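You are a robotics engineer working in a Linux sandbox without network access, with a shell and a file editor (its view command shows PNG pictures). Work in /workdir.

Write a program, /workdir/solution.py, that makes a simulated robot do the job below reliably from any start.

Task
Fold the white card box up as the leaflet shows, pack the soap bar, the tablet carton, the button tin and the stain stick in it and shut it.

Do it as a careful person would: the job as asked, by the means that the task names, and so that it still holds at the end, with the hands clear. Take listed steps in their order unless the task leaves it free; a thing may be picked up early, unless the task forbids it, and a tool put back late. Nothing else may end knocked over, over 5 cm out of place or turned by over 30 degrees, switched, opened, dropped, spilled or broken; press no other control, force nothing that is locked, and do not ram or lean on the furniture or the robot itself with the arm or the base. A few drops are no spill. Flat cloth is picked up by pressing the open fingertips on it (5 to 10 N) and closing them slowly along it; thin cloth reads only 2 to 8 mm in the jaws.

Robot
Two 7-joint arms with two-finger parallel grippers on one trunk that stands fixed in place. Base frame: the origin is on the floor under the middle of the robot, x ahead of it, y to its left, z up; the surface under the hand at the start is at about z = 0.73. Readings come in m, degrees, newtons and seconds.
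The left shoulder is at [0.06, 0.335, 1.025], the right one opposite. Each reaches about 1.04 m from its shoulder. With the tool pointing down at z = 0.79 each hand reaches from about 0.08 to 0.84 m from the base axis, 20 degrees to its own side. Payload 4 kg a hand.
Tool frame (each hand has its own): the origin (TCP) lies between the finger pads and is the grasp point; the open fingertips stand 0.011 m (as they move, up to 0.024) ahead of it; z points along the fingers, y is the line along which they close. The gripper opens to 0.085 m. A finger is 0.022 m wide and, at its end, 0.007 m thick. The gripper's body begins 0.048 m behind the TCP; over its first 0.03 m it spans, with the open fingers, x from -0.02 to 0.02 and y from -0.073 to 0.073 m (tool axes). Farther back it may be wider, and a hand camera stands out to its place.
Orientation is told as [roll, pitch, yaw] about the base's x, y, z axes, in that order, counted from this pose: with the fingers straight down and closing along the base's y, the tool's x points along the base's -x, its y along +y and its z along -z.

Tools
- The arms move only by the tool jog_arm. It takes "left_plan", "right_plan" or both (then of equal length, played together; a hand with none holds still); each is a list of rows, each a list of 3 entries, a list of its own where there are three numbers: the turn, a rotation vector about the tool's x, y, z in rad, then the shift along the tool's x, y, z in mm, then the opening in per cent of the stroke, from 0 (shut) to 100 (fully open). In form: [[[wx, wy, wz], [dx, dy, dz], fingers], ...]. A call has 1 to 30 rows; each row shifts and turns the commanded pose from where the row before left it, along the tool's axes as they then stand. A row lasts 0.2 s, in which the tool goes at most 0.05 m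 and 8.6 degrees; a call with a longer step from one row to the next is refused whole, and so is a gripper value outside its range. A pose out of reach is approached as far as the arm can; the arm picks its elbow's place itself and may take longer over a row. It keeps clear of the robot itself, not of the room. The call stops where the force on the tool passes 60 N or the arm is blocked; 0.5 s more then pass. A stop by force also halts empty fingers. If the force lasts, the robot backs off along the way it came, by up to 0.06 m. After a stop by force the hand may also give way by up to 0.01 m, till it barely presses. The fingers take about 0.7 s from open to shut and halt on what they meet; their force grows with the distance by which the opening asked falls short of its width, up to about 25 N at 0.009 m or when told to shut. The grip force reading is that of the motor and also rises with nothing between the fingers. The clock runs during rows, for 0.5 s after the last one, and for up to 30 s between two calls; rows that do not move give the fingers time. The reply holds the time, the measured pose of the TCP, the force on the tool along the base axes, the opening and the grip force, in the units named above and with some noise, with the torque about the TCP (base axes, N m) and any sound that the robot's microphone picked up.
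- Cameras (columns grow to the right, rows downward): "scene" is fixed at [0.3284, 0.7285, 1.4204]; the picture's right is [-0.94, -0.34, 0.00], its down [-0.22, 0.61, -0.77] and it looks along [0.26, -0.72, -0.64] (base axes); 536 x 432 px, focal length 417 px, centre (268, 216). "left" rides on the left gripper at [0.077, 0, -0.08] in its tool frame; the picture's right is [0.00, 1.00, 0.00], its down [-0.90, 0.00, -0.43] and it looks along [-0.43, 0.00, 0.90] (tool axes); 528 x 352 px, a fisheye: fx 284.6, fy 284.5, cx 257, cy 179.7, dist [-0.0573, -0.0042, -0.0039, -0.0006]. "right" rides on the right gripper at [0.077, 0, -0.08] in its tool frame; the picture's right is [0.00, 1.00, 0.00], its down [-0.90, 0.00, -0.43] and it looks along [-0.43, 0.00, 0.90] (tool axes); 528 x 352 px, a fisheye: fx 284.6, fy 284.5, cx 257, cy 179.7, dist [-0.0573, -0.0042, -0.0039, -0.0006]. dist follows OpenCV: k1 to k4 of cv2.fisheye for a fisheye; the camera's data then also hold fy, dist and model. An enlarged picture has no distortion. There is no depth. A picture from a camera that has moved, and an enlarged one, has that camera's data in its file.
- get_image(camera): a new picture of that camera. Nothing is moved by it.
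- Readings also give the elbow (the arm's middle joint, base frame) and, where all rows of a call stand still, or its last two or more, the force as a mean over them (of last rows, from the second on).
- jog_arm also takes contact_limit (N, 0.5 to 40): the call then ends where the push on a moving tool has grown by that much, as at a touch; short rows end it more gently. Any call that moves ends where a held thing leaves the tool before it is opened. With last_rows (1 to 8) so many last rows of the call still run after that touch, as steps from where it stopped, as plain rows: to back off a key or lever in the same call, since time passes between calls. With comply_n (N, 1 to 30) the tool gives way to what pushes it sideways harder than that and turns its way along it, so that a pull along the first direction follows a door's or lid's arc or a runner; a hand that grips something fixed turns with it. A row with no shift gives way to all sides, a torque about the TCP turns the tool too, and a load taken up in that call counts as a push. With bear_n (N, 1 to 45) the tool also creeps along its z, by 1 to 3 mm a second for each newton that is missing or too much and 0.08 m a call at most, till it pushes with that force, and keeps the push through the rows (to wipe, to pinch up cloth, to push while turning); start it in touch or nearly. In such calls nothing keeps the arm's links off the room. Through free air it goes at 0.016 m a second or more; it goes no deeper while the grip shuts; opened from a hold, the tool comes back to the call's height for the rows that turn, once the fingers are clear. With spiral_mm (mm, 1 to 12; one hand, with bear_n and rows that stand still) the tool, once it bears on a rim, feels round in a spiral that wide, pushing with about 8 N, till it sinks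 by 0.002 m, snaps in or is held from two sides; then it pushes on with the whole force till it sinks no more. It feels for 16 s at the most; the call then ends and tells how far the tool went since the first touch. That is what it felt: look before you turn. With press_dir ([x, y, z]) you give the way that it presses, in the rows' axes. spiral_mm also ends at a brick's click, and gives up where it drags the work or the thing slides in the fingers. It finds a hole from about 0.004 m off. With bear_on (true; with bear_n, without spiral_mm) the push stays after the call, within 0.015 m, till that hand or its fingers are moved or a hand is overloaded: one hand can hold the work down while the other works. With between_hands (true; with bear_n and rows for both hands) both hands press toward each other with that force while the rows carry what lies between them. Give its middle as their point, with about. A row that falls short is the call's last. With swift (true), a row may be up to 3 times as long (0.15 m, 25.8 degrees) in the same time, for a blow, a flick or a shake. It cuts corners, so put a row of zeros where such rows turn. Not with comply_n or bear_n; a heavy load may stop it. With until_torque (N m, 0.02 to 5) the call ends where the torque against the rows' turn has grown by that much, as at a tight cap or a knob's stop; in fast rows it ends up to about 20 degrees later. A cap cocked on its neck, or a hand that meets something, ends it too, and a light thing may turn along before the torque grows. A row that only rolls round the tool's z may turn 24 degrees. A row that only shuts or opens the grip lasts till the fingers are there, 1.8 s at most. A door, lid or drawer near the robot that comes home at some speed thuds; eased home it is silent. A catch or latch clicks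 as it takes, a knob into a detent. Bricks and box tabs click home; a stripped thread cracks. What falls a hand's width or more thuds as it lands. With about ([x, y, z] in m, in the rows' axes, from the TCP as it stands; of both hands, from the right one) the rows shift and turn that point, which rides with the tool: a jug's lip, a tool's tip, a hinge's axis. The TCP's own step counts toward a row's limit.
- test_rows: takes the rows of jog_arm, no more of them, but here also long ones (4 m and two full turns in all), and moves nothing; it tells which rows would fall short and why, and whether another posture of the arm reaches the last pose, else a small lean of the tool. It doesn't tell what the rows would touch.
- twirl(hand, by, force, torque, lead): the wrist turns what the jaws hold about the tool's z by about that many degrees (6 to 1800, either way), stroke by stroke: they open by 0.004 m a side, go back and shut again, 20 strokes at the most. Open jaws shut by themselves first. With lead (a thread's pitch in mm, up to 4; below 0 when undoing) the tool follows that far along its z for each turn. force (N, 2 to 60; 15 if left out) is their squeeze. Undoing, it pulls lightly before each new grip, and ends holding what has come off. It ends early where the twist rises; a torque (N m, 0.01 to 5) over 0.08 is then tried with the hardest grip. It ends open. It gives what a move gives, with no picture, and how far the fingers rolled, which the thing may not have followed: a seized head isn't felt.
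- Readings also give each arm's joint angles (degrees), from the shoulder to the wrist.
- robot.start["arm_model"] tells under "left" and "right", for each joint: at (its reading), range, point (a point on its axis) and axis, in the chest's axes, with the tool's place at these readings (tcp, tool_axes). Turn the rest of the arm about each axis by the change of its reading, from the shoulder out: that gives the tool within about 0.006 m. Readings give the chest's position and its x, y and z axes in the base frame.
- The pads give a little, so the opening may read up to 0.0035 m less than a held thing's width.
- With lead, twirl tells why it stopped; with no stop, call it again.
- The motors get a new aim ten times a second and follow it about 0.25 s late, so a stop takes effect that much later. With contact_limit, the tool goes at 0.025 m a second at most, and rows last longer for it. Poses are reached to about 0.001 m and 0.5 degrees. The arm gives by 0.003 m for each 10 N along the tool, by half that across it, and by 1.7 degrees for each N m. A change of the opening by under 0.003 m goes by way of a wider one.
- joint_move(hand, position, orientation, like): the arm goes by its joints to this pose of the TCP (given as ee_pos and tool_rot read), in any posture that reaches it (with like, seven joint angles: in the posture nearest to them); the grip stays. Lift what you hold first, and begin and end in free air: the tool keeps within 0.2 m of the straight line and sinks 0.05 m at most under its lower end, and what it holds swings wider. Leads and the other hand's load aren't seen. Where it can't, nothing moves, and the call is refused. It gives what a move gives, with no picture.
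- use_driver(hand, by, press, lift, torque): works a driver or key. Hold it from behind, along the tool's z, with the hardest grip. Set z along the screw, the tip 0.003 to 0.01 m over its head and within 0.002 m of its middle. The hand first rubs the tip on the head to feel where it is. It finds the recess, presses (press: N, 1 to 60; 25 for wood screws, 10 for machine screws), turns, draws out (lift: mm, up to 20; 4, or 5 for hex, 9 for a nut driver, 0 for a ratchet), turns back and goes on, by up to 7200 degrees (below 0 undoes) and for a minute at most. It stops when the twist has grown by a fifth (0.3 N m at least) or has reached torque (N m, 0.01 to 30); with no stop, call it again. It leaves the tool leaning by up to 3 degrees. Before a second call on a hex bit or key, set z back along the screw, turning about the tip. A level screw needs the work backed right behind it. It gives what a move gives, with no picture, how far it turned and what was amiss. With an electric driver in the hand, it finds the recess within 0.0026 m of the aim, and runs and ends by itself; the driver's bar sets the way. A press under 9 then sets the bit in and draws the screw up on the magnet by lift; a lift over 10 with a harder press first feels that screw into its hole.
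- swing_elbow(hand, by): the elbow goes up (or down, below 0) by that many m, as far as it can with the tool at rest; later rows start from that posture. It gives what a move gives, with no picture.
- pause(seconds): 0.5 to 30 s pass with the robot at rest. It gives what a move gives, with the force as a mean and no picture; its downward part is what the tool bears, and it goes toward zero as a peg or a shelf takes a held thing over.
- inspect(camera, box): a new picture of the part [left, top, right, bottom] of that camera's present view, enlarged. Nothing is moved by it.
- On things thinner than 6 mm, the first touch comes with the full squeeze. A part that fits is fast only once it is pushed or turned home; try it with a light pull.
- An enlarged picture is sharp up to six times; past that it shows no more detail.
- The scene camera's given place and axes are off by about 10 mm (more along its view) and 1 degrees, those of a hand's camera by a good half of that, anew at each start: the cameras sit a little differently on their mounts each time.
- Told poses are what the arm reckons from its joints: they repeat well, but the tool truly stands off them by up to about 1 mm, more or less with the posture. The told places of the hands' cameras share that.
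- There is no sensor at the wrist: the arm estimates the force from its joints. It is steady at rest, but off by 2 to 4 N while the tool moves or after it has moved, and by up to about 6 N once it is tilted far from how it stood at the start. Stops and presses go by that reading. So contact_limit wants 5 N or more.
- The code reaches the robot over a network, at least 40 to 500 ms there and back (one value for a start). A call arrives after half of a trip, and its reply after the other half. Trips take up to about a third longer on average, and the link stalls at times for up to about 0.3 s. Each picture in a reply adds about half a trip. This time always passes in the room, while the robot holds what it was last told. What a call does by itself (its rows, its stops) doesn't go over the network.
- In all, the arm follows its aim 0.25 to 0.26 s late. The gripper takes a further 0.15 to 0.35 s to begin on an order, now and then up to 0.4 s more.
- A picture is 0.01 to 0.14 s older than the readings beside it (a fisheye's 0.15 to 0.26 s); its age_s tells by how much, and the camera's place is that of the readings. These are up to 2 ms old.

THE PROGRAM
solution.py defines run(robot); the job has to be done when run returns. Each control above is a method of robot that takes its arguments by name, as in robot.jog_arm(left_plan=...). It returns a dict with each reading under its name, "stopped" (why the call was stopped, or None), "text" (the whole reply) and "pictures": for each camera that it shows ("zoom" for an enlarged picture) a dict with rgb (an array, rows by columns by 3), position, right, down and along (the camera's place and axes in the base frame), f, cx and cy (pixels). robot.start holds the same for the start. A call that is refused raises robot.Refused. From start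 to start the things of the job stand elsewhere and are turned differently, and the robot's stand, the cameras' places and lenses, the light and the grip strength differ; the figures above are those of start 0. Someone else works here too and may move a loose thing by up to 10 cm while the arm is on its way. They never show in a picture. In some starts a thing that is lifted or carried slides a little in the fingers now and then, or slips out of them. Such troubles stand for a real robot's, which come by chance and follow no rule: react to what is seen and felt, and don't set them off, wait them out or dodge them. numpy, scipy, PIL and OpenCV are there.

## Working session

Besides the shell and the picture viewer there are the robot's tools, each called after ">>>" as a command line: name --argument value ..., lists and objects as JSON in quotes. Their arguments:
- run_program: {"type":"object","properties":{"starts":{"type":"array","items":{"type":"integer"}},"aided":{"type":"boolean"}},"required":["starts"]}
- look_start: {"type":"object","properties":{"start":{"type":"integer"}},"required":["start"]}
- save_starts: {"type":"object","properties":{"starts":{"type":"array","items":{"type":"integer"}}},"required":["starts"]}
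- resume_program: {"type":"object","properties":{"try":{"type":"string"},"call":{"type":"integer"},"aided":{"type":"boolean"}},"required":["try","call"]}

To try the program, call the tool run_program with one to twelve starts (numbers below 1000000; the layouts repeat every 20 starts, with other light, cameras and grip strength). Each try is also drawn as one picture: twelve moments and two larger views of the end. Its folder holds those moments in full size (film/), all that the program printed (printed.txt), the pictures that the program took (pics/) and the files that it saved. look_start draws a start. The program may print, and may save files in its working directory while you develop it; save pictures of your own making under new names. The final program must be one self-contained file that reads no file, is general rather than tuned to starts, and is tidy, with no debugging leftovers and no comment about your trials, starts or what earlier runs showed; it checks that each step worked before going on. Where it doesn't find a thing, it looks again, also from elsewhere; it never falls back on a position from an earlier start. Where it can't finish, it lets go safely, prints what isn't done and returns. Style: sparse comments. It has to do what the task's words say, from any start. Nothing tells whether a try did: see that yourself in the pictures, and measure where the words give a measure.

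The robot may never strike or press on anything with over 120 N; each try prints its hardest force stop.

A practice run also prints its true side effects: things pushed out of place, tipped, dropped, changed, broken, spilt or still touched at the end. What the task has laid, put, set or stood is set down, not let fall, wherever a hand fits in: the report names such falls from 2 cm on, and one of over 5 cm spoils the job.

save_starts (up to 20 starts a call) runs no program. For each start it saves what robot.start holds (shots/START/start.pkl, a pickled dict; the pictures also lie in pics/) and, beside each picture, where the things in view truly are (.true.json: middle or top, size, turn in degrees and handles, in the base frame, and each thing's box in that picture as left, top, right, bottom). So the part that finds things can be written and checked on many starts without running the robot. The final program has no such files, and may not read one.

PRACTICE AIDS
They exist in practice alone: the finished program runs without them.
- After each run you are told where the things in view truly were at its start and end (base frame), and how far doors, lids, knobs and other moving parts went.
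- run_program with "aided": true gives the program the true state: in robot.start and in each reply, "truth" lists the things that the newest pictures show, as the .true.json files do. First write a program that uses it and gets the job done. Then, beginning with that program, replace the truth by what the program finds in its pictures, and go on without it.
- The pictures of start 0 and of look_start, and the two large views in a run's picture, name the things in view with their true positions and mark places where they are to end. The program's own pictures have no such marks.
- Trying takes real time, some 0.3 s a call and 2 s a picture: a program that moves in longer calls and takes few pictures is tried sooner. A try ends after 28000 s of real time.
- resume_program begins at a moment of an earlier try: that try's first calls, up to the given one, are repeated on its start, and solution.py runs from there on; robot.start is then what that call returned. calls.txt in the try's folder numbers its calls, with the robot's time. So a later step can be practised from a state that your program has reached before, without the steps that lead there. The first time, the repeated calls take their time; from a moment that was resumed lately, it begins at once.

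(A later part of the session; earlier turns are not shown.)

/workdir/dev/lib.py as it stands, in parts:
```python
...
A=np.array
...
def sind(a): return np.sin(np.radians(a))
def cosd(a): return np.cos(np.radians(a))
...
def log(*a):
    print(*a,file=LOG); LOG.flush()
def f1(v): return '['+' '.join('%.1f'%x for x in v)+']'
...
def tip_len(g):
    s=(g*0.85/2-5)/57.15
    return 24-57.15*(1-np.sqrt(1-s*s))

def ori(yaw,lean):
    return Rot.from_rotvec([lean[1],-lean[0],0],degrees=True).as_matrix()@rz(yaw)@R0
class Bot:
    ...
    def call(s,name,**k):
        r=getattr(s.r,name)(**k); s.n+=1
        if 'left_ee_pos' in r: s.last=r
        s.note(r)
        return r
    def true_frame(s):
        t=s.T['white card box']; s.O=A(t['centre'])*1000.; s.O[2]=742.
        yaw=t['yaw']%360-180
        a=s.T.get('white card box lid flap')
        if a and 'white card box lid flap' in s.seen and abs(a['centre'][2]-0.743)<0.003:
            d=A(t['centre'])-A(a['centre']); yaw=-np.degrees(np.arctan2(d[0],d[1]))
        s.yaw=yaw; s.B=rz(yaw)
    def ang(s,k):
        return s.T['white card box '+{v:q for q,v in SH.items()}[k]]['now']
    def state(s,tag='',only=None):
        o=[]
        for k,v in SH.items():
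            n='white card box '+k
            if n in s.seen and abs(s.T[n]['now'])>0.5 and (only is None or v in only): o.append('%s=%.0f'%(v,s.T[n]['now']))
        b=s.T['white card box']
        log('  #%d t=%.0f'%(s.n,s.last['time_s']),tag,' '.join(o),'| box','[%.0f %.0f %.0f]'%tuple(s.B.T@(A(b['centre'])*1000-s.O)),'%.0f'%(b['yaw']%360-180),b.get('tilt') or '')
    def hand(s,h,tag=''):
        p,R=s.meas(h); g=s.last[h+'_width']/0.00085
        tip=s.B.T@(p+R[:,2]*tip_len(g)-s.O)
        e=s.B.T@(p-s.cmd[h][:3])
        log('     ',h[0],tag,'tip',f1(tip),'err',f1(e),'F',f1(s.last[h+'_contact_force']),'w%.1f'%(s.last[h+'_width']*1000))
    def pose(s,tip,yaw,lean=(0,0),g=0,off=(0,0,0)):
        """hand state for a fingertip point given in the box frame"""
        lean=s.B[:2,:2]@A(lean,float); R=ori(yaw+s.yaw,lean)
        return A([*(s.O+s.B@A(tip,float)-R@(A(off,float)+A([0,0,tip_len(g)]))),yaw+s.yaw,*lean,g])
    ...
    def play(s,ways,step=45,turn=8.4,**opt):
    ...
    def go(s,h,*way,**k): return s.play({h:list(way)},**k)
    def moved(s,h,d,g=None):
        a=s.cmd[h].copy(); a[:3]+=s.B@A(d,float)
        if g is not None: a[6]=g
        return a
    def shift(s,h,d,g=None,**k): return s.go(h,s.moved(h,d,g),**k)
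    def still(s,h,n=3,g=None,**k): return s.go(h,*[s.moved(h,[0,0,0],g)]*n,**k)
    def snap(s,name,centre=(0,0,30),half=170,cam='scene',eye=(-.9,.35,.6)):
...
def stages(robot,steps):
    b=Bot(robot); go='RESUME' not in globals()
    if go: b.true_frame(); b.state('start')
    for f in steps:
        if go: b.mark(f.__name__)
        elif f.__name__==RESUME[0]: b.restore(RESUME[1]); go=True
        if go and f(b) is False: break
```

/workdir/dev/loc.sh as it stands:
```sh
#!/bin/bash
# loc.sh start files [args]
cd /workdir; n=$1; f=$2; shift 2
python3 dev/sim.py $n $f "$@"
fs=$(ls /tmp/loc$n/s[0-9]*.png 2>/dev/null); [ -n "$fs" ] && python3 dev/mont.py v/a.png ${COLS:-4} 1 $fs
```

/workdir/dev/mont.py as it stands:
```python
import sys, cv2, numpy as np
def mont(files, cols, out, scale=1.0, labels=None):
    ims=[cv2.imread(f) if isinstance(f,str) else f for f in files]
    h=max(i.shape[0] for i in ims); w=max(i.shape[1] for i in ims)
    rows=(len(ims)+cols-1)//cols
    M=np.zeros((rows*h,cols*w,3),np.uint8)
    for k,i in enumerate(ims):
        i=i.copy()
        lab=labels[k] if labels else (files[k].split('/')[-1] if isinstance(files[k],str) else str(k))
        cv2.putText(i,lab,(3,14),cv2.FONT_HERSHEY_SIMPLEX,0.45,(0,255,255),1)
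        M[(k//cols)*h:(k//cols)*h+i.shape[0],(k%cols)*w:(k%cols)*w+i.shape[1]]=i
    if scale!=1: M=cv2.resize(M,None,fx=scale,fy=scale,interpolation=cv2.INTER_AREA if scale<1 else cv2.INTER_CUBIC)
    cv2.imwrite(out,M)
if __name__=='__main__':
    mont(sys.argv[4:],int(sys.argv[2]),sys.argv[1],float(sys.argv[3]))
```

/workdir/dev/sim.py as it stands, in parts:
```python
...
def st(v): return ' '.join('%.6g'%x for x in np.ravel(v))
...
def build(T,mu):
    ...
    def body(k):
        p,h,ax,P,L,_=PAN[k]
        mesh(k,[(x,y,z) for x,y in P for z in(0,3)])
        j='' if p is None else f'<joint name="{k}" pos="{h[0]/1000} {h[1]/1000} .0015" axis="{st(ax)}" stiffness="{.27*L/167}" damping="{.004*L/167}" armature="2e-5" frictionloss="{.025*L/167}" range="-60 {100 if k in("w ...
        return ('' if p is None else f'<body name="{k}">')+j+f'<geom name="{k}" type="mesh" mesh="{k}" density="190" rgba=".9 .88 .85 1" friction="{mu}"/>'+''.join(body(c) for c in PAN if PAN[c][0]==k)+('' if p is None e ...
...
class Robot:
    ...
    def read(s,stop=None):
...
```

View /workdir/v/a.png

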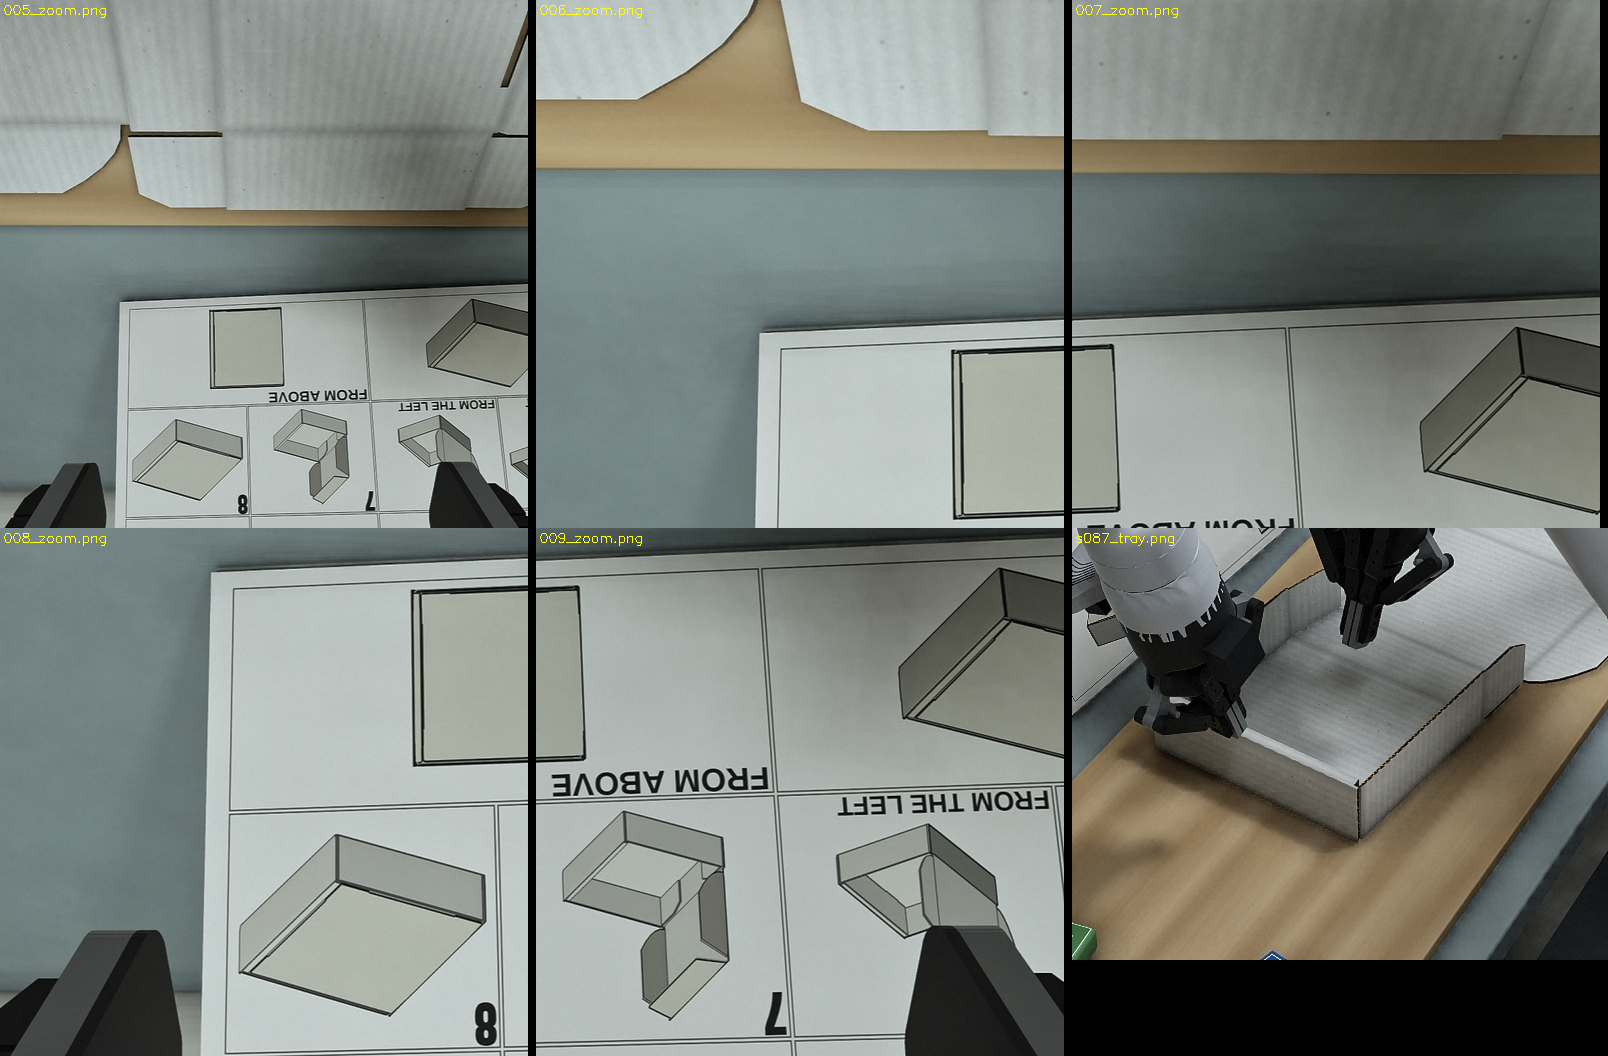

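```bash
cd /workdir; cp dev/st.py dev/st_old.py; cat > dev/st.py <<'E'
WRIST=333.
SG={'left':1,'right':-1}
def lean_for(b,h,tip,lean,only=(1,1)):
    """the nearest lean at which the arm reaches this point of the box frame"""
    S=A([60,335*SG[h],1025.]); lean=A(lean,float)
    for _ in range(45):
        w=b.O+b.B@A(tip,float)-ori(0,lean)[:,2]*WRIST-S; d=np.linalg.norm(w)
        if 262<d<722: break
        v=w[:2]*only; lean+=v/np.hypot(*v)*np.sign(d-500)
    return lean
def holder(b,h,x,z):
    return b.pose([x,SG[h]*48,z],SG[h]*180,(0,-SG[h]*15))
def off_centre(b): return b.O[0]-b.T['laundry kit board']['centre'][0]*1000
def drag(b,h,dx):
    for _ in range(3):
        e=dx-off_centre(b)
        if abs(e)<5: break
        b.go(h,holder(b,h,0,8),holder(b,h,0,-3))
        b.go(h,holder(b,h,e*1.45,-3),holder(b,h,e*1.45,10),step=8)
        b.true_frame()
def press(b,h,z=-16):
    b.go(h,holder(b,h,0,10)); b.go(h,holder(b,h,0,z),step=12); b.true_frame()
def side(b,s,dwell=6,top=168):
    h='left' if s>0 else 'right'; y=s*35
    t=lean_for(b,h,[s*170,y,50],(12 if s<0 else -6,-10*s)); yaw=-180 if s<0 else 0
    def P(a,r,dx=0,dz=0):
        return b.pose([s*(96.5+r*cosd(a)+1.5*sind(a)+dx),y,1.5+r*sind(a)-1.5*cosd(a)+dz],yaw,t,0,(11,0,0))
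    b.go(h,P(0,54,8,75)); b.go(h,P(0,54,8,10),P(0,54,7,-6),step=30)
    b.go(h,*[P(a,54,dx,-6) for a,dx in((0,-4),(10,-6),(20,-6),(35,-5))],step=6); b.state('lifted',['sN','sF'])
    b.go(h,P(60,38),*[P(a,38) for a in(75,90,110,130,145,157,top)],step=14); b.call('pause',seconds=dwell); b.state('over'); b.hand(h)
    b.go(h,P(140,40),P(110,42),P(80,44,4),P(80,50,4,45),step=25); b.state('side')
    b.true_frame()
def wall(b,h,s,z,g):
    e=SG[h]
    return b.pose([s*96.5,e*40,z],e*270,lean_for(b,h,[s*96.5,e*40,60],(0,-e*12),(0,1)),g)
def take_wall(b,h,s):
    b.go(h,wall(b,h,s,90,45)); b.go(h,wall(b,h,s,25,45),wall(b,h,s,23,0)); b.still(h,1); b.true_frame()
def let_go(b,h,up=65):
    b.still(h,1,45); b.shift(h,[0,0,up])
def ear(b,s,e,dwell,top):
    h='left' if e>0 else 'right'; yaw=270*e; r=40
    t=lean_for(b,h,[s*150,e*110,60],(0,-e*8))
    def P(a,z=24,gap=0):
        n=A([-s*cosd(a),-e*sind(a)]); u=A([-s*sind(a),e*cosd(a)])
        p=A([s*98,e*83.5])+u*r-n*(1.5+gap+9*abs(n[0])+11*abs(n[1]))
        return b.pose([*p,z],yaw,t)
    b.go(h,P(-35,85,12)); b.go(h,P(-35,24,12),step=30)
    b.go(h,*[P(a) for a in(-25,0,25,50,75)],*[P(a) for a in np.linspace(95,top,4)],step=16); b.call('pause',seconds=dwell); b.state('over')
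    b.go(h,P(110),P(72,24,8),P(72,85,8),step=30); b.state('ear')
def sides(b):
    b.play({'left':[holder(b,'left',0,80)],'right':[b.pose([-190,-60,120],-180,(12,5))]})
    drag(b,'left',-24); press(b,'left'); side(b,-1)
    b.go('left',holder(b,'left',0,90)); take_wall(b,'right',-1)
    a=b.cmd['right'].copy(); a[0]+=24-off_centre(b); a[3]=-270
    b.play({'right':[a],'left':[b.pose([120,60,130],90,(5,-10)),b.pose([170,60,110],0,(10,-10))]},step=12); let_go(b,'right'); b.state('moved'); b.true_frame()
    b.go('right',holder(b,'right',0,90)); press(b,'right'); side(b,1)
    b.play({'right':[holder(b,'right',0,90),b.pose([0,-110,90],-270,(0,12))],'left':[b.moved('left',[0,20,10]),b.pose([97,70,110],90,(0,-12)),wall(b,'left',1,90,45)]})
def ears(b):
    b.true_frame(); take_wall(b,'left',1)
    a=b.cmd['left'].copy(); a[0]+=np.clip(480-b.O[0],-40-off_centre(b),20-off_centre(b)); a[3]=270
    b.go('left',a,step=12); b.true_frame(); b.state('moved')
    ear(b,1,-1,5,156)
    let_go(b,'left'); b.shift('left',[0,60,0],0); take_wall(b,'right',1); ear(b,1,1,3,140)
    let_go(b,'right'); b.shift('right',[0,-60,0],0); take_wall(b,'left',-1); ear(b,-1,-1,5,156)
    let_go(b,'left'); b.shift('left',[0,60,0],0); take_wall(b,'right',-1); ear(b,-1,1,4,150)
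    b.snap('ears')
def chain(b):
    def P(y,z,t=0,x=45): return b.pose([x,y,z],180,(0,-t),0,(0,7.5,0))
    def E(a,t,x,d=22): return P(86.5+112*cosd(a)-d*sind(t),1.5+112*sind(a)-d*cosd(t),t,x)
    low=b.cmd['right'].copy(); up=b.moved('right',[0,-4,17]); up[5]+=9
    b.play({'right':[up],'left':[b.moved('left',[0,60,10]),P(235,110,28,-45)]}); b.state('lifted')
    b.go('left',P(222,22,28,-45),P(184,16,28,-45),step=30)
    b.play({'left':[E(24,28,-45),E(30,26,-45),E(36,24,-45)],'right':[(up+low)/2,low,low-[0,0,3,0,0,0,0]]}); b.state('down')
    b.go('left',E(50,20,-45),E(62,16,-45),P(118,90,12,-45),P(96,98,10,-45),step=14); b.state('up')
    b.go('left',P(76,100,10,-45),P(58,94,12,-45),P(45,82,15,-45),step=12); b.state('over')
    b.go('left',P(38,68,18,-45),P(37,56,22,-45),P(38,48,26,-45),step=12); b.state('flat'); b.hand('left')
    X=15; t=lean_for(b,'right',[X,70,20],(0,22))
    def Q(y,z): return b.pose([X,y,z],-270,t,0,(-9,0,0))
    b.still('right',1,45); b.go('right',b.moved('right',[0,-30,65],45),Q(-20,95)); b.state('let go')
    b.go('right',Q(52,72),Q(54,40),step=14); b.state('taken'); b.hand('right')
    b.go('left',P(50,70,32,-45),P(105,80,42,-30),P(104,46,45,X))
    b.go('left',P(88,46,45,X),step=8); b.state('backed'); b.hand('left')
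    b.go('right',Q(56,30),Q(62,21),step=6); b.state('in'); b.hand('right')
    for y,z,yl in((70,19,87),(80,25,83),(87,28,80),(92,30,77),(96,31,74)):
        b.play({'right':[Q(y,z)],'left':[P(yl,46,45,X)]},step=3); b.state('in',['fw','wt','iw']); b.hand('right'); b.hand('left')
        if b.ang('iw')+b.ang('wt')>178: break
    b.play({'right':[Q(60,22)],'left':[P(92,46,45,X)]},step=6); b.state('eased')
    b.play({'right':[Q(30,30),Q(0,100),b.pose([-60,-130,140],-225,(0,20))],'left':[P(110,46,45,X),P(120,100,20,0)]},step=25); b.state('free')
    b.true_frame()
    if b.ang('iw')<75: return False
    b.go('left',b.pose([0,80,70],180))
    for z in(52,46,40):
        b.go('left',b.pose([0,80,z],180),step=4); b.state('seat',['fw','wt','iw']); b.hand('left')
    b.go('left',b.pose([0,80,75],180)); b.state('seated'); b.snap('tray')
def front(b,z,g,tilt=0): return b.pose([0,88-5*cosd(tilt)+z*sind(tilt),z*cosd(tilt)+5*sind(tilt)],180,(0,-tilt),g)
def take_front(b):
    b.go('left',front(b,85,50)); b.go('left',front(b,22,50),front(b,20,0)); b.still('left',1); b.true_frame()
def on_lid(x,s,n,bw,li=0,tilt=0):
    """s along the lid from its hinge, n off it towards its inside"""
    u=lambda a:A([0,-cosd(a),sind(a)])
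    return A([x,88,0])+174.5*u(tilt)+1.5*u(tilt+90)+53*u(tilt+bw)+s*u(tilt+bw+li)+n*u(tilt+bw+li+90)
def clamp(b,s,g,bw,li=0,tilt=0,a=0):
    e=tilt+bw+li+a
    p=on_lid(0,163+(s-163)*cosd(a),(s-163)*sind(a),bw,li,tilt)
    z=ori(0,(0,90-e))[:,2]
    return b.pose(p+z*(tip_len(g)-24),-180,(0,90-e),g)
REST=54
def raise_lid(b):
    b.true_frame(); take_front(b)
    a=clamp(b,235,100,-6,-4,35)
    b.go('right',b.pose([-30,-300,280],-180,(0,40)),a+[0,0,50,0,0,0,0],a)
    b.go('left',front(b,20,0,4),front(b,20,0,20),front(b,20,0,35),step=15,turn=6); b.state('tilted'); b.hand('left'); b.snap('tilt',(0,-120,80),260)
    b.go('right',clamp(b,146,100,-6,-4,35)); b.still('right',1,0); b.state('clamped'); b.hand('right')
    us=np.linspace(0,1,13)[1:]
    b.play({'left':[front(b,20,0,35*max(0,1-1.6*u)) for u in us],'right':[clamp(b,146,0,-6+96*u,-4+4*u,35*max(0,1-1.6*u)) for u in us]}); b.call('pause',seconds=3); b.state('back wall up'); b.hand('right'); b.hand('left'); b.snap('bw',(0,-80,100),220)
    b.go('right',*[clamp(b,146,0,q) for q in(81,72,63,REST)]); let_go(b,'left',100); b.state('free')
def wing(b,s,dwell=6,top=152):
    t=lean_for(b,'left',on_lid(s*150,105,0,REST),(0,-32))
    def P(a,r,dx=0,dn=0):
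        return b.pose(on_lid(s*(92+r*cosd(a)+1.5*sind(a)+dx),100,r*sind(a)-1.5*cosd(a)+dn,REST),180,t,0,(-11*s,0,0))
    b.go('left',P(0,45,14,110),P(0,45,14,-12))
    b.go('left',*[P(a,45,dx,-12) for a,dx in((0,-4),(20,-6),(40,-7))],P(65,32),*[P(a,32) for a in(90,110,130,142,top)],step=12); b.call('pause',seconds=dwell); b.state('over',['bw','lid','wN','wF','flap']); b.hand('left'); b.hand('right'); b.snap('wing',(0,-150,100),220)
    b.go('left',P(130,34),P(105,36),P(78,38,4),P(78,40,4,70),step=25); b.state('wing',['bw','lid','wN','wF','flap'])
def flap(b,top=118):
    take_front(b); b.state('held')
    b.still('right',1,25); b.go('right',clamp(b,172,25,REST)); b.still('right',1,0); b.state('flap')
    b.go('right',*[clamp(b,172,0,REST+(14-REST)*min(1,u*1.3),a=top*u) for u in np.linspace(0,1,17)[1:]]); b.call('pause',seconds=1); b.state('over'); b.hand('right'); b.snap('flap',(0,-150,100),220)
    b.go('right',*[clamp(b,172,0,14+17*u,a=top+(66-top)*u) for u in np.linspace(0,1,7)[1:]]); b.still('right',1,30)
    b.go('right',clamp(b,245,30,31,a=66)); let_go(b,'left',100); b.state('free')
def wings(b):
    wing(b,-1); wing(b,1); flap(b)
SLOT={'soap bar':('left',35,37),'tablet carton':('left',-35,36),'button tin':('right',-35,-42),'stain stick':('right',35,-41)}
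def pack(b):
    b.true_frame()
    for k,(h,x,y) in SLOT.items():
        t=b.T[k]; p=b.B.T@(A(t['centre'])*1000-b.O); w=t['size'][1]*1000; e=SG[h]
        yaw=t['yaw']-b.yaw; yaw+=180*round((e*180-yaw)/180)
        o='right' if e>0 else 'left'; park=b.pose([0,-e*300,260],-e*180,(0,0),0)
        g=(w+26)/.85; end=e*(90 if abs(yaw)<180 else 270)
        b.play({h:[b.moved(h,[0,0,30]),b.pose([*p[:2],240 if e<0 else 120],yaw,g=g),b.pose([*p[:2],50],yaw,g=g)],o:[park]})
        b.go(h,b.pose([*p[:2],5],yaw,g=g),step=25); b.still(h,1,(w-12)/.85); b.hand(h,'grip')
        g=b.cmd[h][6]; Z=230 if e<0 else 100
        b.go(h,b.moved(h,[0,0,Z]),b.pose([x,y,Z],end,g=g),b.pose([x,y,30],end,g=g))
        b.go(h,b.pose([x,y,7.5+tip_len(w/.85)-tip_len(g)],end,g=g),step=8); b.hand(h,'set'); b.still(h,1,(w+8)/.85); b.shift(h,[0,0,Z]); b.state(k,[])
        log('   ',f1(b.B.T@(A(b.T[k]['centre'])*1000-b.O)),b.T[k]['yaw'])
def shut(b):
    b.true_frame()
    def R(s,bw,li,t,n=-1.5): return b.pose(on_lid(0,s,n,bw,li),-180,(0,t),0,(0,-5,0))
    b.play({'right':[b.moved('right',[0,0,20],0),b.pose([0,-330,260],-180,(0,40)),b.pose([0,-330,90],-180,(0,65))],'left':[front(b,120,50)]})
    take_front(b); q=b.ang('bw')
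    b.go('right',R(150,q,0,68,-22),R(140,q,0,68),*[R(s,a,0,t) for s,a,t in((130,45,62),(110,60,55),(80,75,50),(55,84,48),(42,88,45),(42,90,12,42) [:3] and (42,90,45))],step=20); b.state('up'); b.hand('right')
    b.go('right',R(42,90,12,42),R(42,90,25,38),step=8); b.state('up'); b.hand('right')
    def V(t,y,z,gap): return b.pose([0,y,z],180,(0,-t),gap/.85,(0,-gap/2,0))
    b.go('left',V(0,88,24,30),V(0,88,44,30),V(30,88,48,30),V(55,88,49,30),V(55,88,49,0),step=10); b.state('stop'); b.hand('left')
    b.go('right',*[R(42,90,a,t) for a,t in((38,32),(50,26),(60,22))],step=8); b.state('down'); b.hand('right'); b.snap('half',(0,0,60),200)
    b.go('right',R(42,90,68,18),step=8); b.state('down'); b.hand('right')
    def F(y,z): return b.pose([0,y,z],180,(0,-70),0)
    b.go('left',F(112,60),F(112,90),step=20); b.state('left off')
    b.go('left',F(90,86),F(75,84),F(62,82),step=8); b.state('flap'); b.hand('left')
    b.play({'left':[F(62,74),F(64,68)],'right':[R(42,90,74,15),R(42,90,80,12)]},step=8); b.state('flap in'); b.hand('left'); b.hand('right'); b.snap('in',(0,0,60),200)
    b.go('left',F(110,70),b.pose([0,100,130],180,(0,-25)),b.pose([0,55,100],180,(0,-20))); b.state('out')
    b.go('left',b.pose([0,55,56],180,(0,-20)),step=8); b.state('pressed'); b.hand('left')
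    b.play({'left':[b.pose([0,55,48],180,(0,-20))],'right':[R(42,90,88,12)]},step=4); b.call('pause',seconds=8); b.state('pressed'); b.hand('left'); b.hand('right')
    b.play({'left':[b.moved('left',[0,0,80])],'right':[b.moved('right',[0,0,80])]},step=10); b.state('free')
    b.play({'left':[b.moved('left',[0,200,60])],'right':[b.moved('right',[0,-200,60])]}); b.call('pause',seconds=5); b.state('end'); b.snap('end',(0,0,30),170)
def stop(b): return False
def run(robot):
    stages(robot,[sides,ears,chain,raise_lid,wings,pack,shut])
E
sed -i 's/(42,88,45),(42,90,12,42) \[:3\] and (42,90,45))/(42,90,45))/' dev/st.py
sed -i 's/range="-60 {100 if k in("wt","iw") else 175}"/range="-90 {97 if k=="wt" else 175}"/' dev/sim.py
time dev/loc.sh 8 dev/lib.py,dev/st.py | grep -v "^      "
```

```text
  #0 t=0 start  | box [0 0 -0] 0 
MARK sides 0
  #10 t=16 lifted sN=36 | box [0 -0 0] 1 
  #12 t=21 over sN=142 efN=-14 ebN=-16 | box [1 -0 -0] 1 
  #13 t=22 side sN=79 | box [1 0 0] 1 
  #20 t=35 moved sN=79 | box [46 -2 0] -0 
  #26 t=44 lifted sN=79 sF=36 | box [-1 -0 0] 0 
  #28 t=48 over sN=79 sF=142 efF=-10 ebF=-10 | box [-2 -0 0] 1 
  #29 t=50 side sN=79 sF=79 | box [-2 -0 0] 1 
MARK ears 31
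  #35 t=62 moved sN=79 sF=90 | box [0 0 0] 0 
  #39 t=69 over sN=79 sF=90 ebF=152 | box [1 1 0] 0 
  #40 t=71 ear sN=79 sF=90 ebF=85 | box [-0 0 0] 0 
  #50 t=83 over sN=79 sF=90 efF=135 ebF=85 | box [1 -2 0] 0 
  #51 t=85 ear sN=79 sF=90 efF=75 ebF=85 | box [0 -0 0] 0 
  #61 t=99 over sN=90 sF=79 efF=75 ebN=152 ebF=85 | box [-1 1 0] -0 
  #62 t=101 ear sN=90 sF=79 efF=75 ebN=84 ebF=85 | box [-0 0 0] -0 
  #72 t=113 over sN=90 sF=79 efN=145 efF=75 ebN=84 ebF=85 | box [-1 -1 0] 0 
  #73 t=115 ear sN=90 sF=79 efN=81 efF=75 ebN=84 ebF=85 | box [-0 -0 0] 0 
  #73 t=115 ears sN=90 sF=79 efN=81 efF=75 ebN=84 ebF=85 | box [-0 -0 0] 0 
MARK chain 73
  #74 t=118 lifted sN=87 sF=79 efN=81 efF=75 ebN=84 ebF=85 fw=-1 bw=5 lid=3 wF=2 | box [-0 3 20] 0 9
  #76 t=121 down sN=90 sF=79 efN=83 efF=75 ebN=84 ebF=85 fw=23 wt=14 iw=11 | box [0 -1 0] 0 
  #77 t=123 up sN=90 sF=77 efN=88 efF=80 ebN=84 ebF=85 fw=58 wt=29 iw=23 | box [0 -1 0] -0 
  #78 t=124 over sN=90 sF=79 efN=85 efF=75 ebN=84 ebF=85 fw=28 wt=14 iw=11 | box [0 -1 0] -0 
  #79 t=126 flat sN=90 sF=79 efN=85 efF=75 ebN=84 ebF=85 fw=28 wt=14 iw=11 | box [0 -1 0] -0 
  #81 t=128 let go sN=79 sF=79 efN=81 efF=75 ebN=84 ebF=85 fw=28 wt=14 iw=11 | box [2 -1 0] -0 
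   !! None ['WARN left_cou1~right_drv1']
  #82 t=130 taken sN=79 sF=79 efN=81 efF=75 ebN=84 ebF=85 fw=28 wt=14 iw=11 | box [2 -1 0] -0 
   !! None ['WARN left_cou-1~iw left_cou1~right_drv1']
   !! None ['WARN left_cou-1~iw']
  #84 t=132 backed sN=79 sF=79 efN=81 efF=75 ebN=84 ebF=85 fw=21 wt=11 iw=8 | box [3 -2 0] -1 
   !! None ['WARN left_cou-1~iw']
  #85 t=134 in sN=79 sF=79 efN=81 efF=75 ebN=84 ebF=85 fw=21 wt=11 iw=8 | box [3 -2 0] -1 
   !! None ['WARN left_cou-1~iw']
  #86 t=135 in fw=21 wt=11 iw=8 | box [3 -2 0] -1 
   !! None ['WARN left_cou-1~iw']
  #87 t=136 in fw=21 wt=11 iw=8 | box [3 -2 0] -1 
   !! None ['WARN left_cou-1~iw left_pad1~right_pad1']
  #88 t=137 in fw=21 wt=11 iw=8 | box [3 -2 0] -1 
   !! None ['WARN left_cou-1~iw left_pad1~right_pad-1 left_pad1~right_pad1']
  #89 t=138 in fw=22 wt=11 iw=8 | box [3 -2 0] -1 
   !! None ['WARN left_cou-1~iw left_pad1~right_pad-1 left_pad1~right_pad1']
  #90 t=138 in fw=22 wt=11 iw=8 | box [3 -2 0] -1 
   !! None ['WARN left_cou-1~iw left_pad1~right_pad-1 left_pad1~right_pad1']
  #91 t=140 eased sN=79 sF=79 efN=81 efF=75 ebN=84 ebF=85 fw=21 wt=10 iw=7 | box [3 -2 0] -1 
   !! None ['WARN left_cou-1~iw']
  #92 t=143 free sN=79 sF=79 efN=81 efF=75 ebN=84 ebF=85 fw=28 wt=14 iw=11 | box [3 -2 0] -1 

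real	0m29.411s
user	0m29.105s
sys	0m0.192s
```

```bash
cd /workdir; python3 - <<'E'
s=open('dev/st.py').read()
s=s.replace("""    b.go('left',E(50,20,-45),E(62,16,-45),P(118,90,12,-45),P(96,98,10,-45),step=14); b.state('up')
    b.go('left',P(76,100,10,-45),P(58,94,12,-45),P(45,82,15,-45),step=12); b.state('over')
    b.go('left',P(38,68,18,-45),P(37,56,22,-45),P(38,48,26,-45),step=12); b.state('flat'); b.hand('left')
    X=15;""","""    b.go('left',E(50,20,-45),P(130,64,14,-45),P(108,68,10,-45),P(92,72,10,-45),step=14); b.state('up')
    b.go('left',P(78,86,10,-45),P(60,87,12,-35),P(46,78,15,-15),step=12); b.state('over')
    b.go('left',P(40,67,18,10),P(39,57,22,30),P(40,49,26,42),step=12); b.state('flat'); b.hand('left')
    X=-20;""")
s=s.replace("P(50,70,32,-45),P(105,80,42,-30)","P(50,70,32,42),P(105,80,42,20)")
open('dev/st.py','w').write(s)
E
COLS=5 dev/loc.sh 8 dev/lib.py,dev/st.py | sed -n '/MARK chain/,$p' | cut -c1-170 | sed 's/sN=90 sF=90 efN=90 efF=90//; s/fw=90 wt=90 iw=90//'
```

```text
MARK chain 73
  #74 t=118 lifted sN=87 sF=79 efN=81 efF=75 ebN=84 ebF=85 fw=-1 bw=5 lid=3 wF=2 | box [-0 3 20] 0 9
  #76 t=121 down sN=90 sF=79 efN=83 efF=75 ebN=84 ebF=85 fw=23 wt=14 iw=11 | box [0 -1 0] 0 
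  #77 t=123 up sN=90 sF=77 efN=88 efF=81 ebN=84 ebF=85 fw=61 wt=38 iw=30 | box [0 -2 0] -0 
  #78 t=124 over sN=90 sF=79 efN=85 efF=75 ebN=84 ebF=85 fw=32 wt=21 iw=17 | box [0 -1 0] -0 
  #79 t=126 flat sN=90 sF=79 efN=85 efF=75 ebN=84 ebF=85 fw=32 wt=21 iw=17 | box [0 -1 0] -0 
      l  tip [42.0 46.7 45.7] err [-0.0 -0.0 -0.0] F [-0.0 -0.0 0.0] w0.0
  #81 t=128 let go sN=79 sF=79 efN=81 efF=75 ebN=84 ebF=85 fw=33 wt=21 iw=17 | box [2 -1 0] -0 
   !! None ['WARN left_cou1~right_drv-1']
  #82 t=131 taken sN=79 sF=79 efN=81 efF=75 ebN=84 ebF=85 fw=33 wt=21 iw=17 | box [2 -1 0] -0 
      r  tip [-18.8 44.4 48.8] err [0.5 -1.2 12.2] F [0.9 -2.1 20.7] w-0.0
   !! None ['WARN iw~left_fol-1 left_cou1~right_drv-1']
   !! None ['WARN iw~left_fol-1']
  #84 t=133 backed sN=79 sF=79 efN=81 efF=75 ebN=84 ebF=85 fw=19 wt=16 iw=13 bw=-3 lid=-1 flap=1 | box [-10 -48 3] 5 2
      l  tip [-20.0 93.6 41.3] err [0.0 0.3 0.7] F [0.0 0.5 1.1] w-0.0
   !! None ['WARN iw~left_fol-1']
  #85 t=134 in sN=79 sF=79 efN=81 efF=75 ebN=84 ebF=85 fw=19 wt=16 iw=13 bw=-3 lid=-1 flap=1 | box [-10 -48 3] 5 2
      r  tip [-20.0 53.7 17.6] err [0.0 -0.0 -0.0] F [0.0 -0.0 0.0] w-0.0
   !! None ['WARN iw~left_fol-1']
  #86 t=135 in fw=19 wt=16 iw=13 | box [-10 -49 3] 5 2
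      r  tip [-20.0 61.7 15.6] err [0.0 -0.0 -0.0] F [0.0 -0.0 0.0] w-0.0
      l  tip [-20.0 92.6 41.4] err [0.0 0.3 0.7] F [0.0 0.6 1.2] w-0.0
   !! None ['WARN iw~left_fol-1']
  #87 t=136 in fw=19 wt=16 iw=13 | box [-9 -53 3] 5 2
      r  tip [-20.0 71.7 21.6] err [0.0 -0.0 -0.0] F [0.0 -0.0 -0.0] w0.0
      l  tip [-20.0 88.6 41.4] err [0.0 0.3 0.7] F [0.0 0.5 1.2] w-0.0
   !! None ['WARN iw~left_fol-1']
  #88 t=137 in fw=19 wt=16 iw=13 | box [-9 -56 3] 5 2
      r  tip [-20.0 78.7 24.6] err [0.0 -0.0 -0.0] F [0.0 -0.0 -0.0] w0.0
      l  tip [-20.0 85.6 41.4] err [0.0 0.3 0.7] F [0.0 0.5 1.2] w-0.0
   !! None ['WARN iw~left_fol-1 left_pad1~right_pad-1 left_pad1~right_pad1']
  #89 t=138 in fw=20 wt=14 iw=11 | box [-9 -56 2] 5 1
      r  tip [-20.0 79.7 25.5] err [-0.0 -4.0 -1.1] F [-0.0 -6.7 -1.9] w0.0
      l  tip [-20.0 86.2 42.1] err [-0.0 3.8 1.4] F [-0.0 6.5 2.5] w-0.0
   !! None ['WARN iw~left_fol-1 left_pad1~right_pad-1 left_pad1~right_pad1']
  #90 t=139 in fw=21 wt=14 iw=11 | box [-9 -56 2] 5 1
      r  tip [-20.0 80.2 26.0] err [-0.0 -7.4 -1.6] F [0.0 -12.6 -2.7] w0.0
      l  tip [-20.0 86.5 42.5] err [0.0 7.2 1.9] F [0.0 12.2 3.2] w-0.0
   !! None ['WARN left_pad1~right_pad-1 left_pad1~right_pad1']
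  #91 t=141 eased sN=79 sF=79 efN=81 efF=75 ebN=84 ebF=85 fw=20 wt=14 iw=11 bw=-2 flap=1 | box [-10 -48 2] 5 1
  #92 t=143 free sN=79 sF=79 efN=81 efF=75 ebN=84 ebF=85 fw=33 wt=21 iw=17 | box [-10 -19 0] 3 
```

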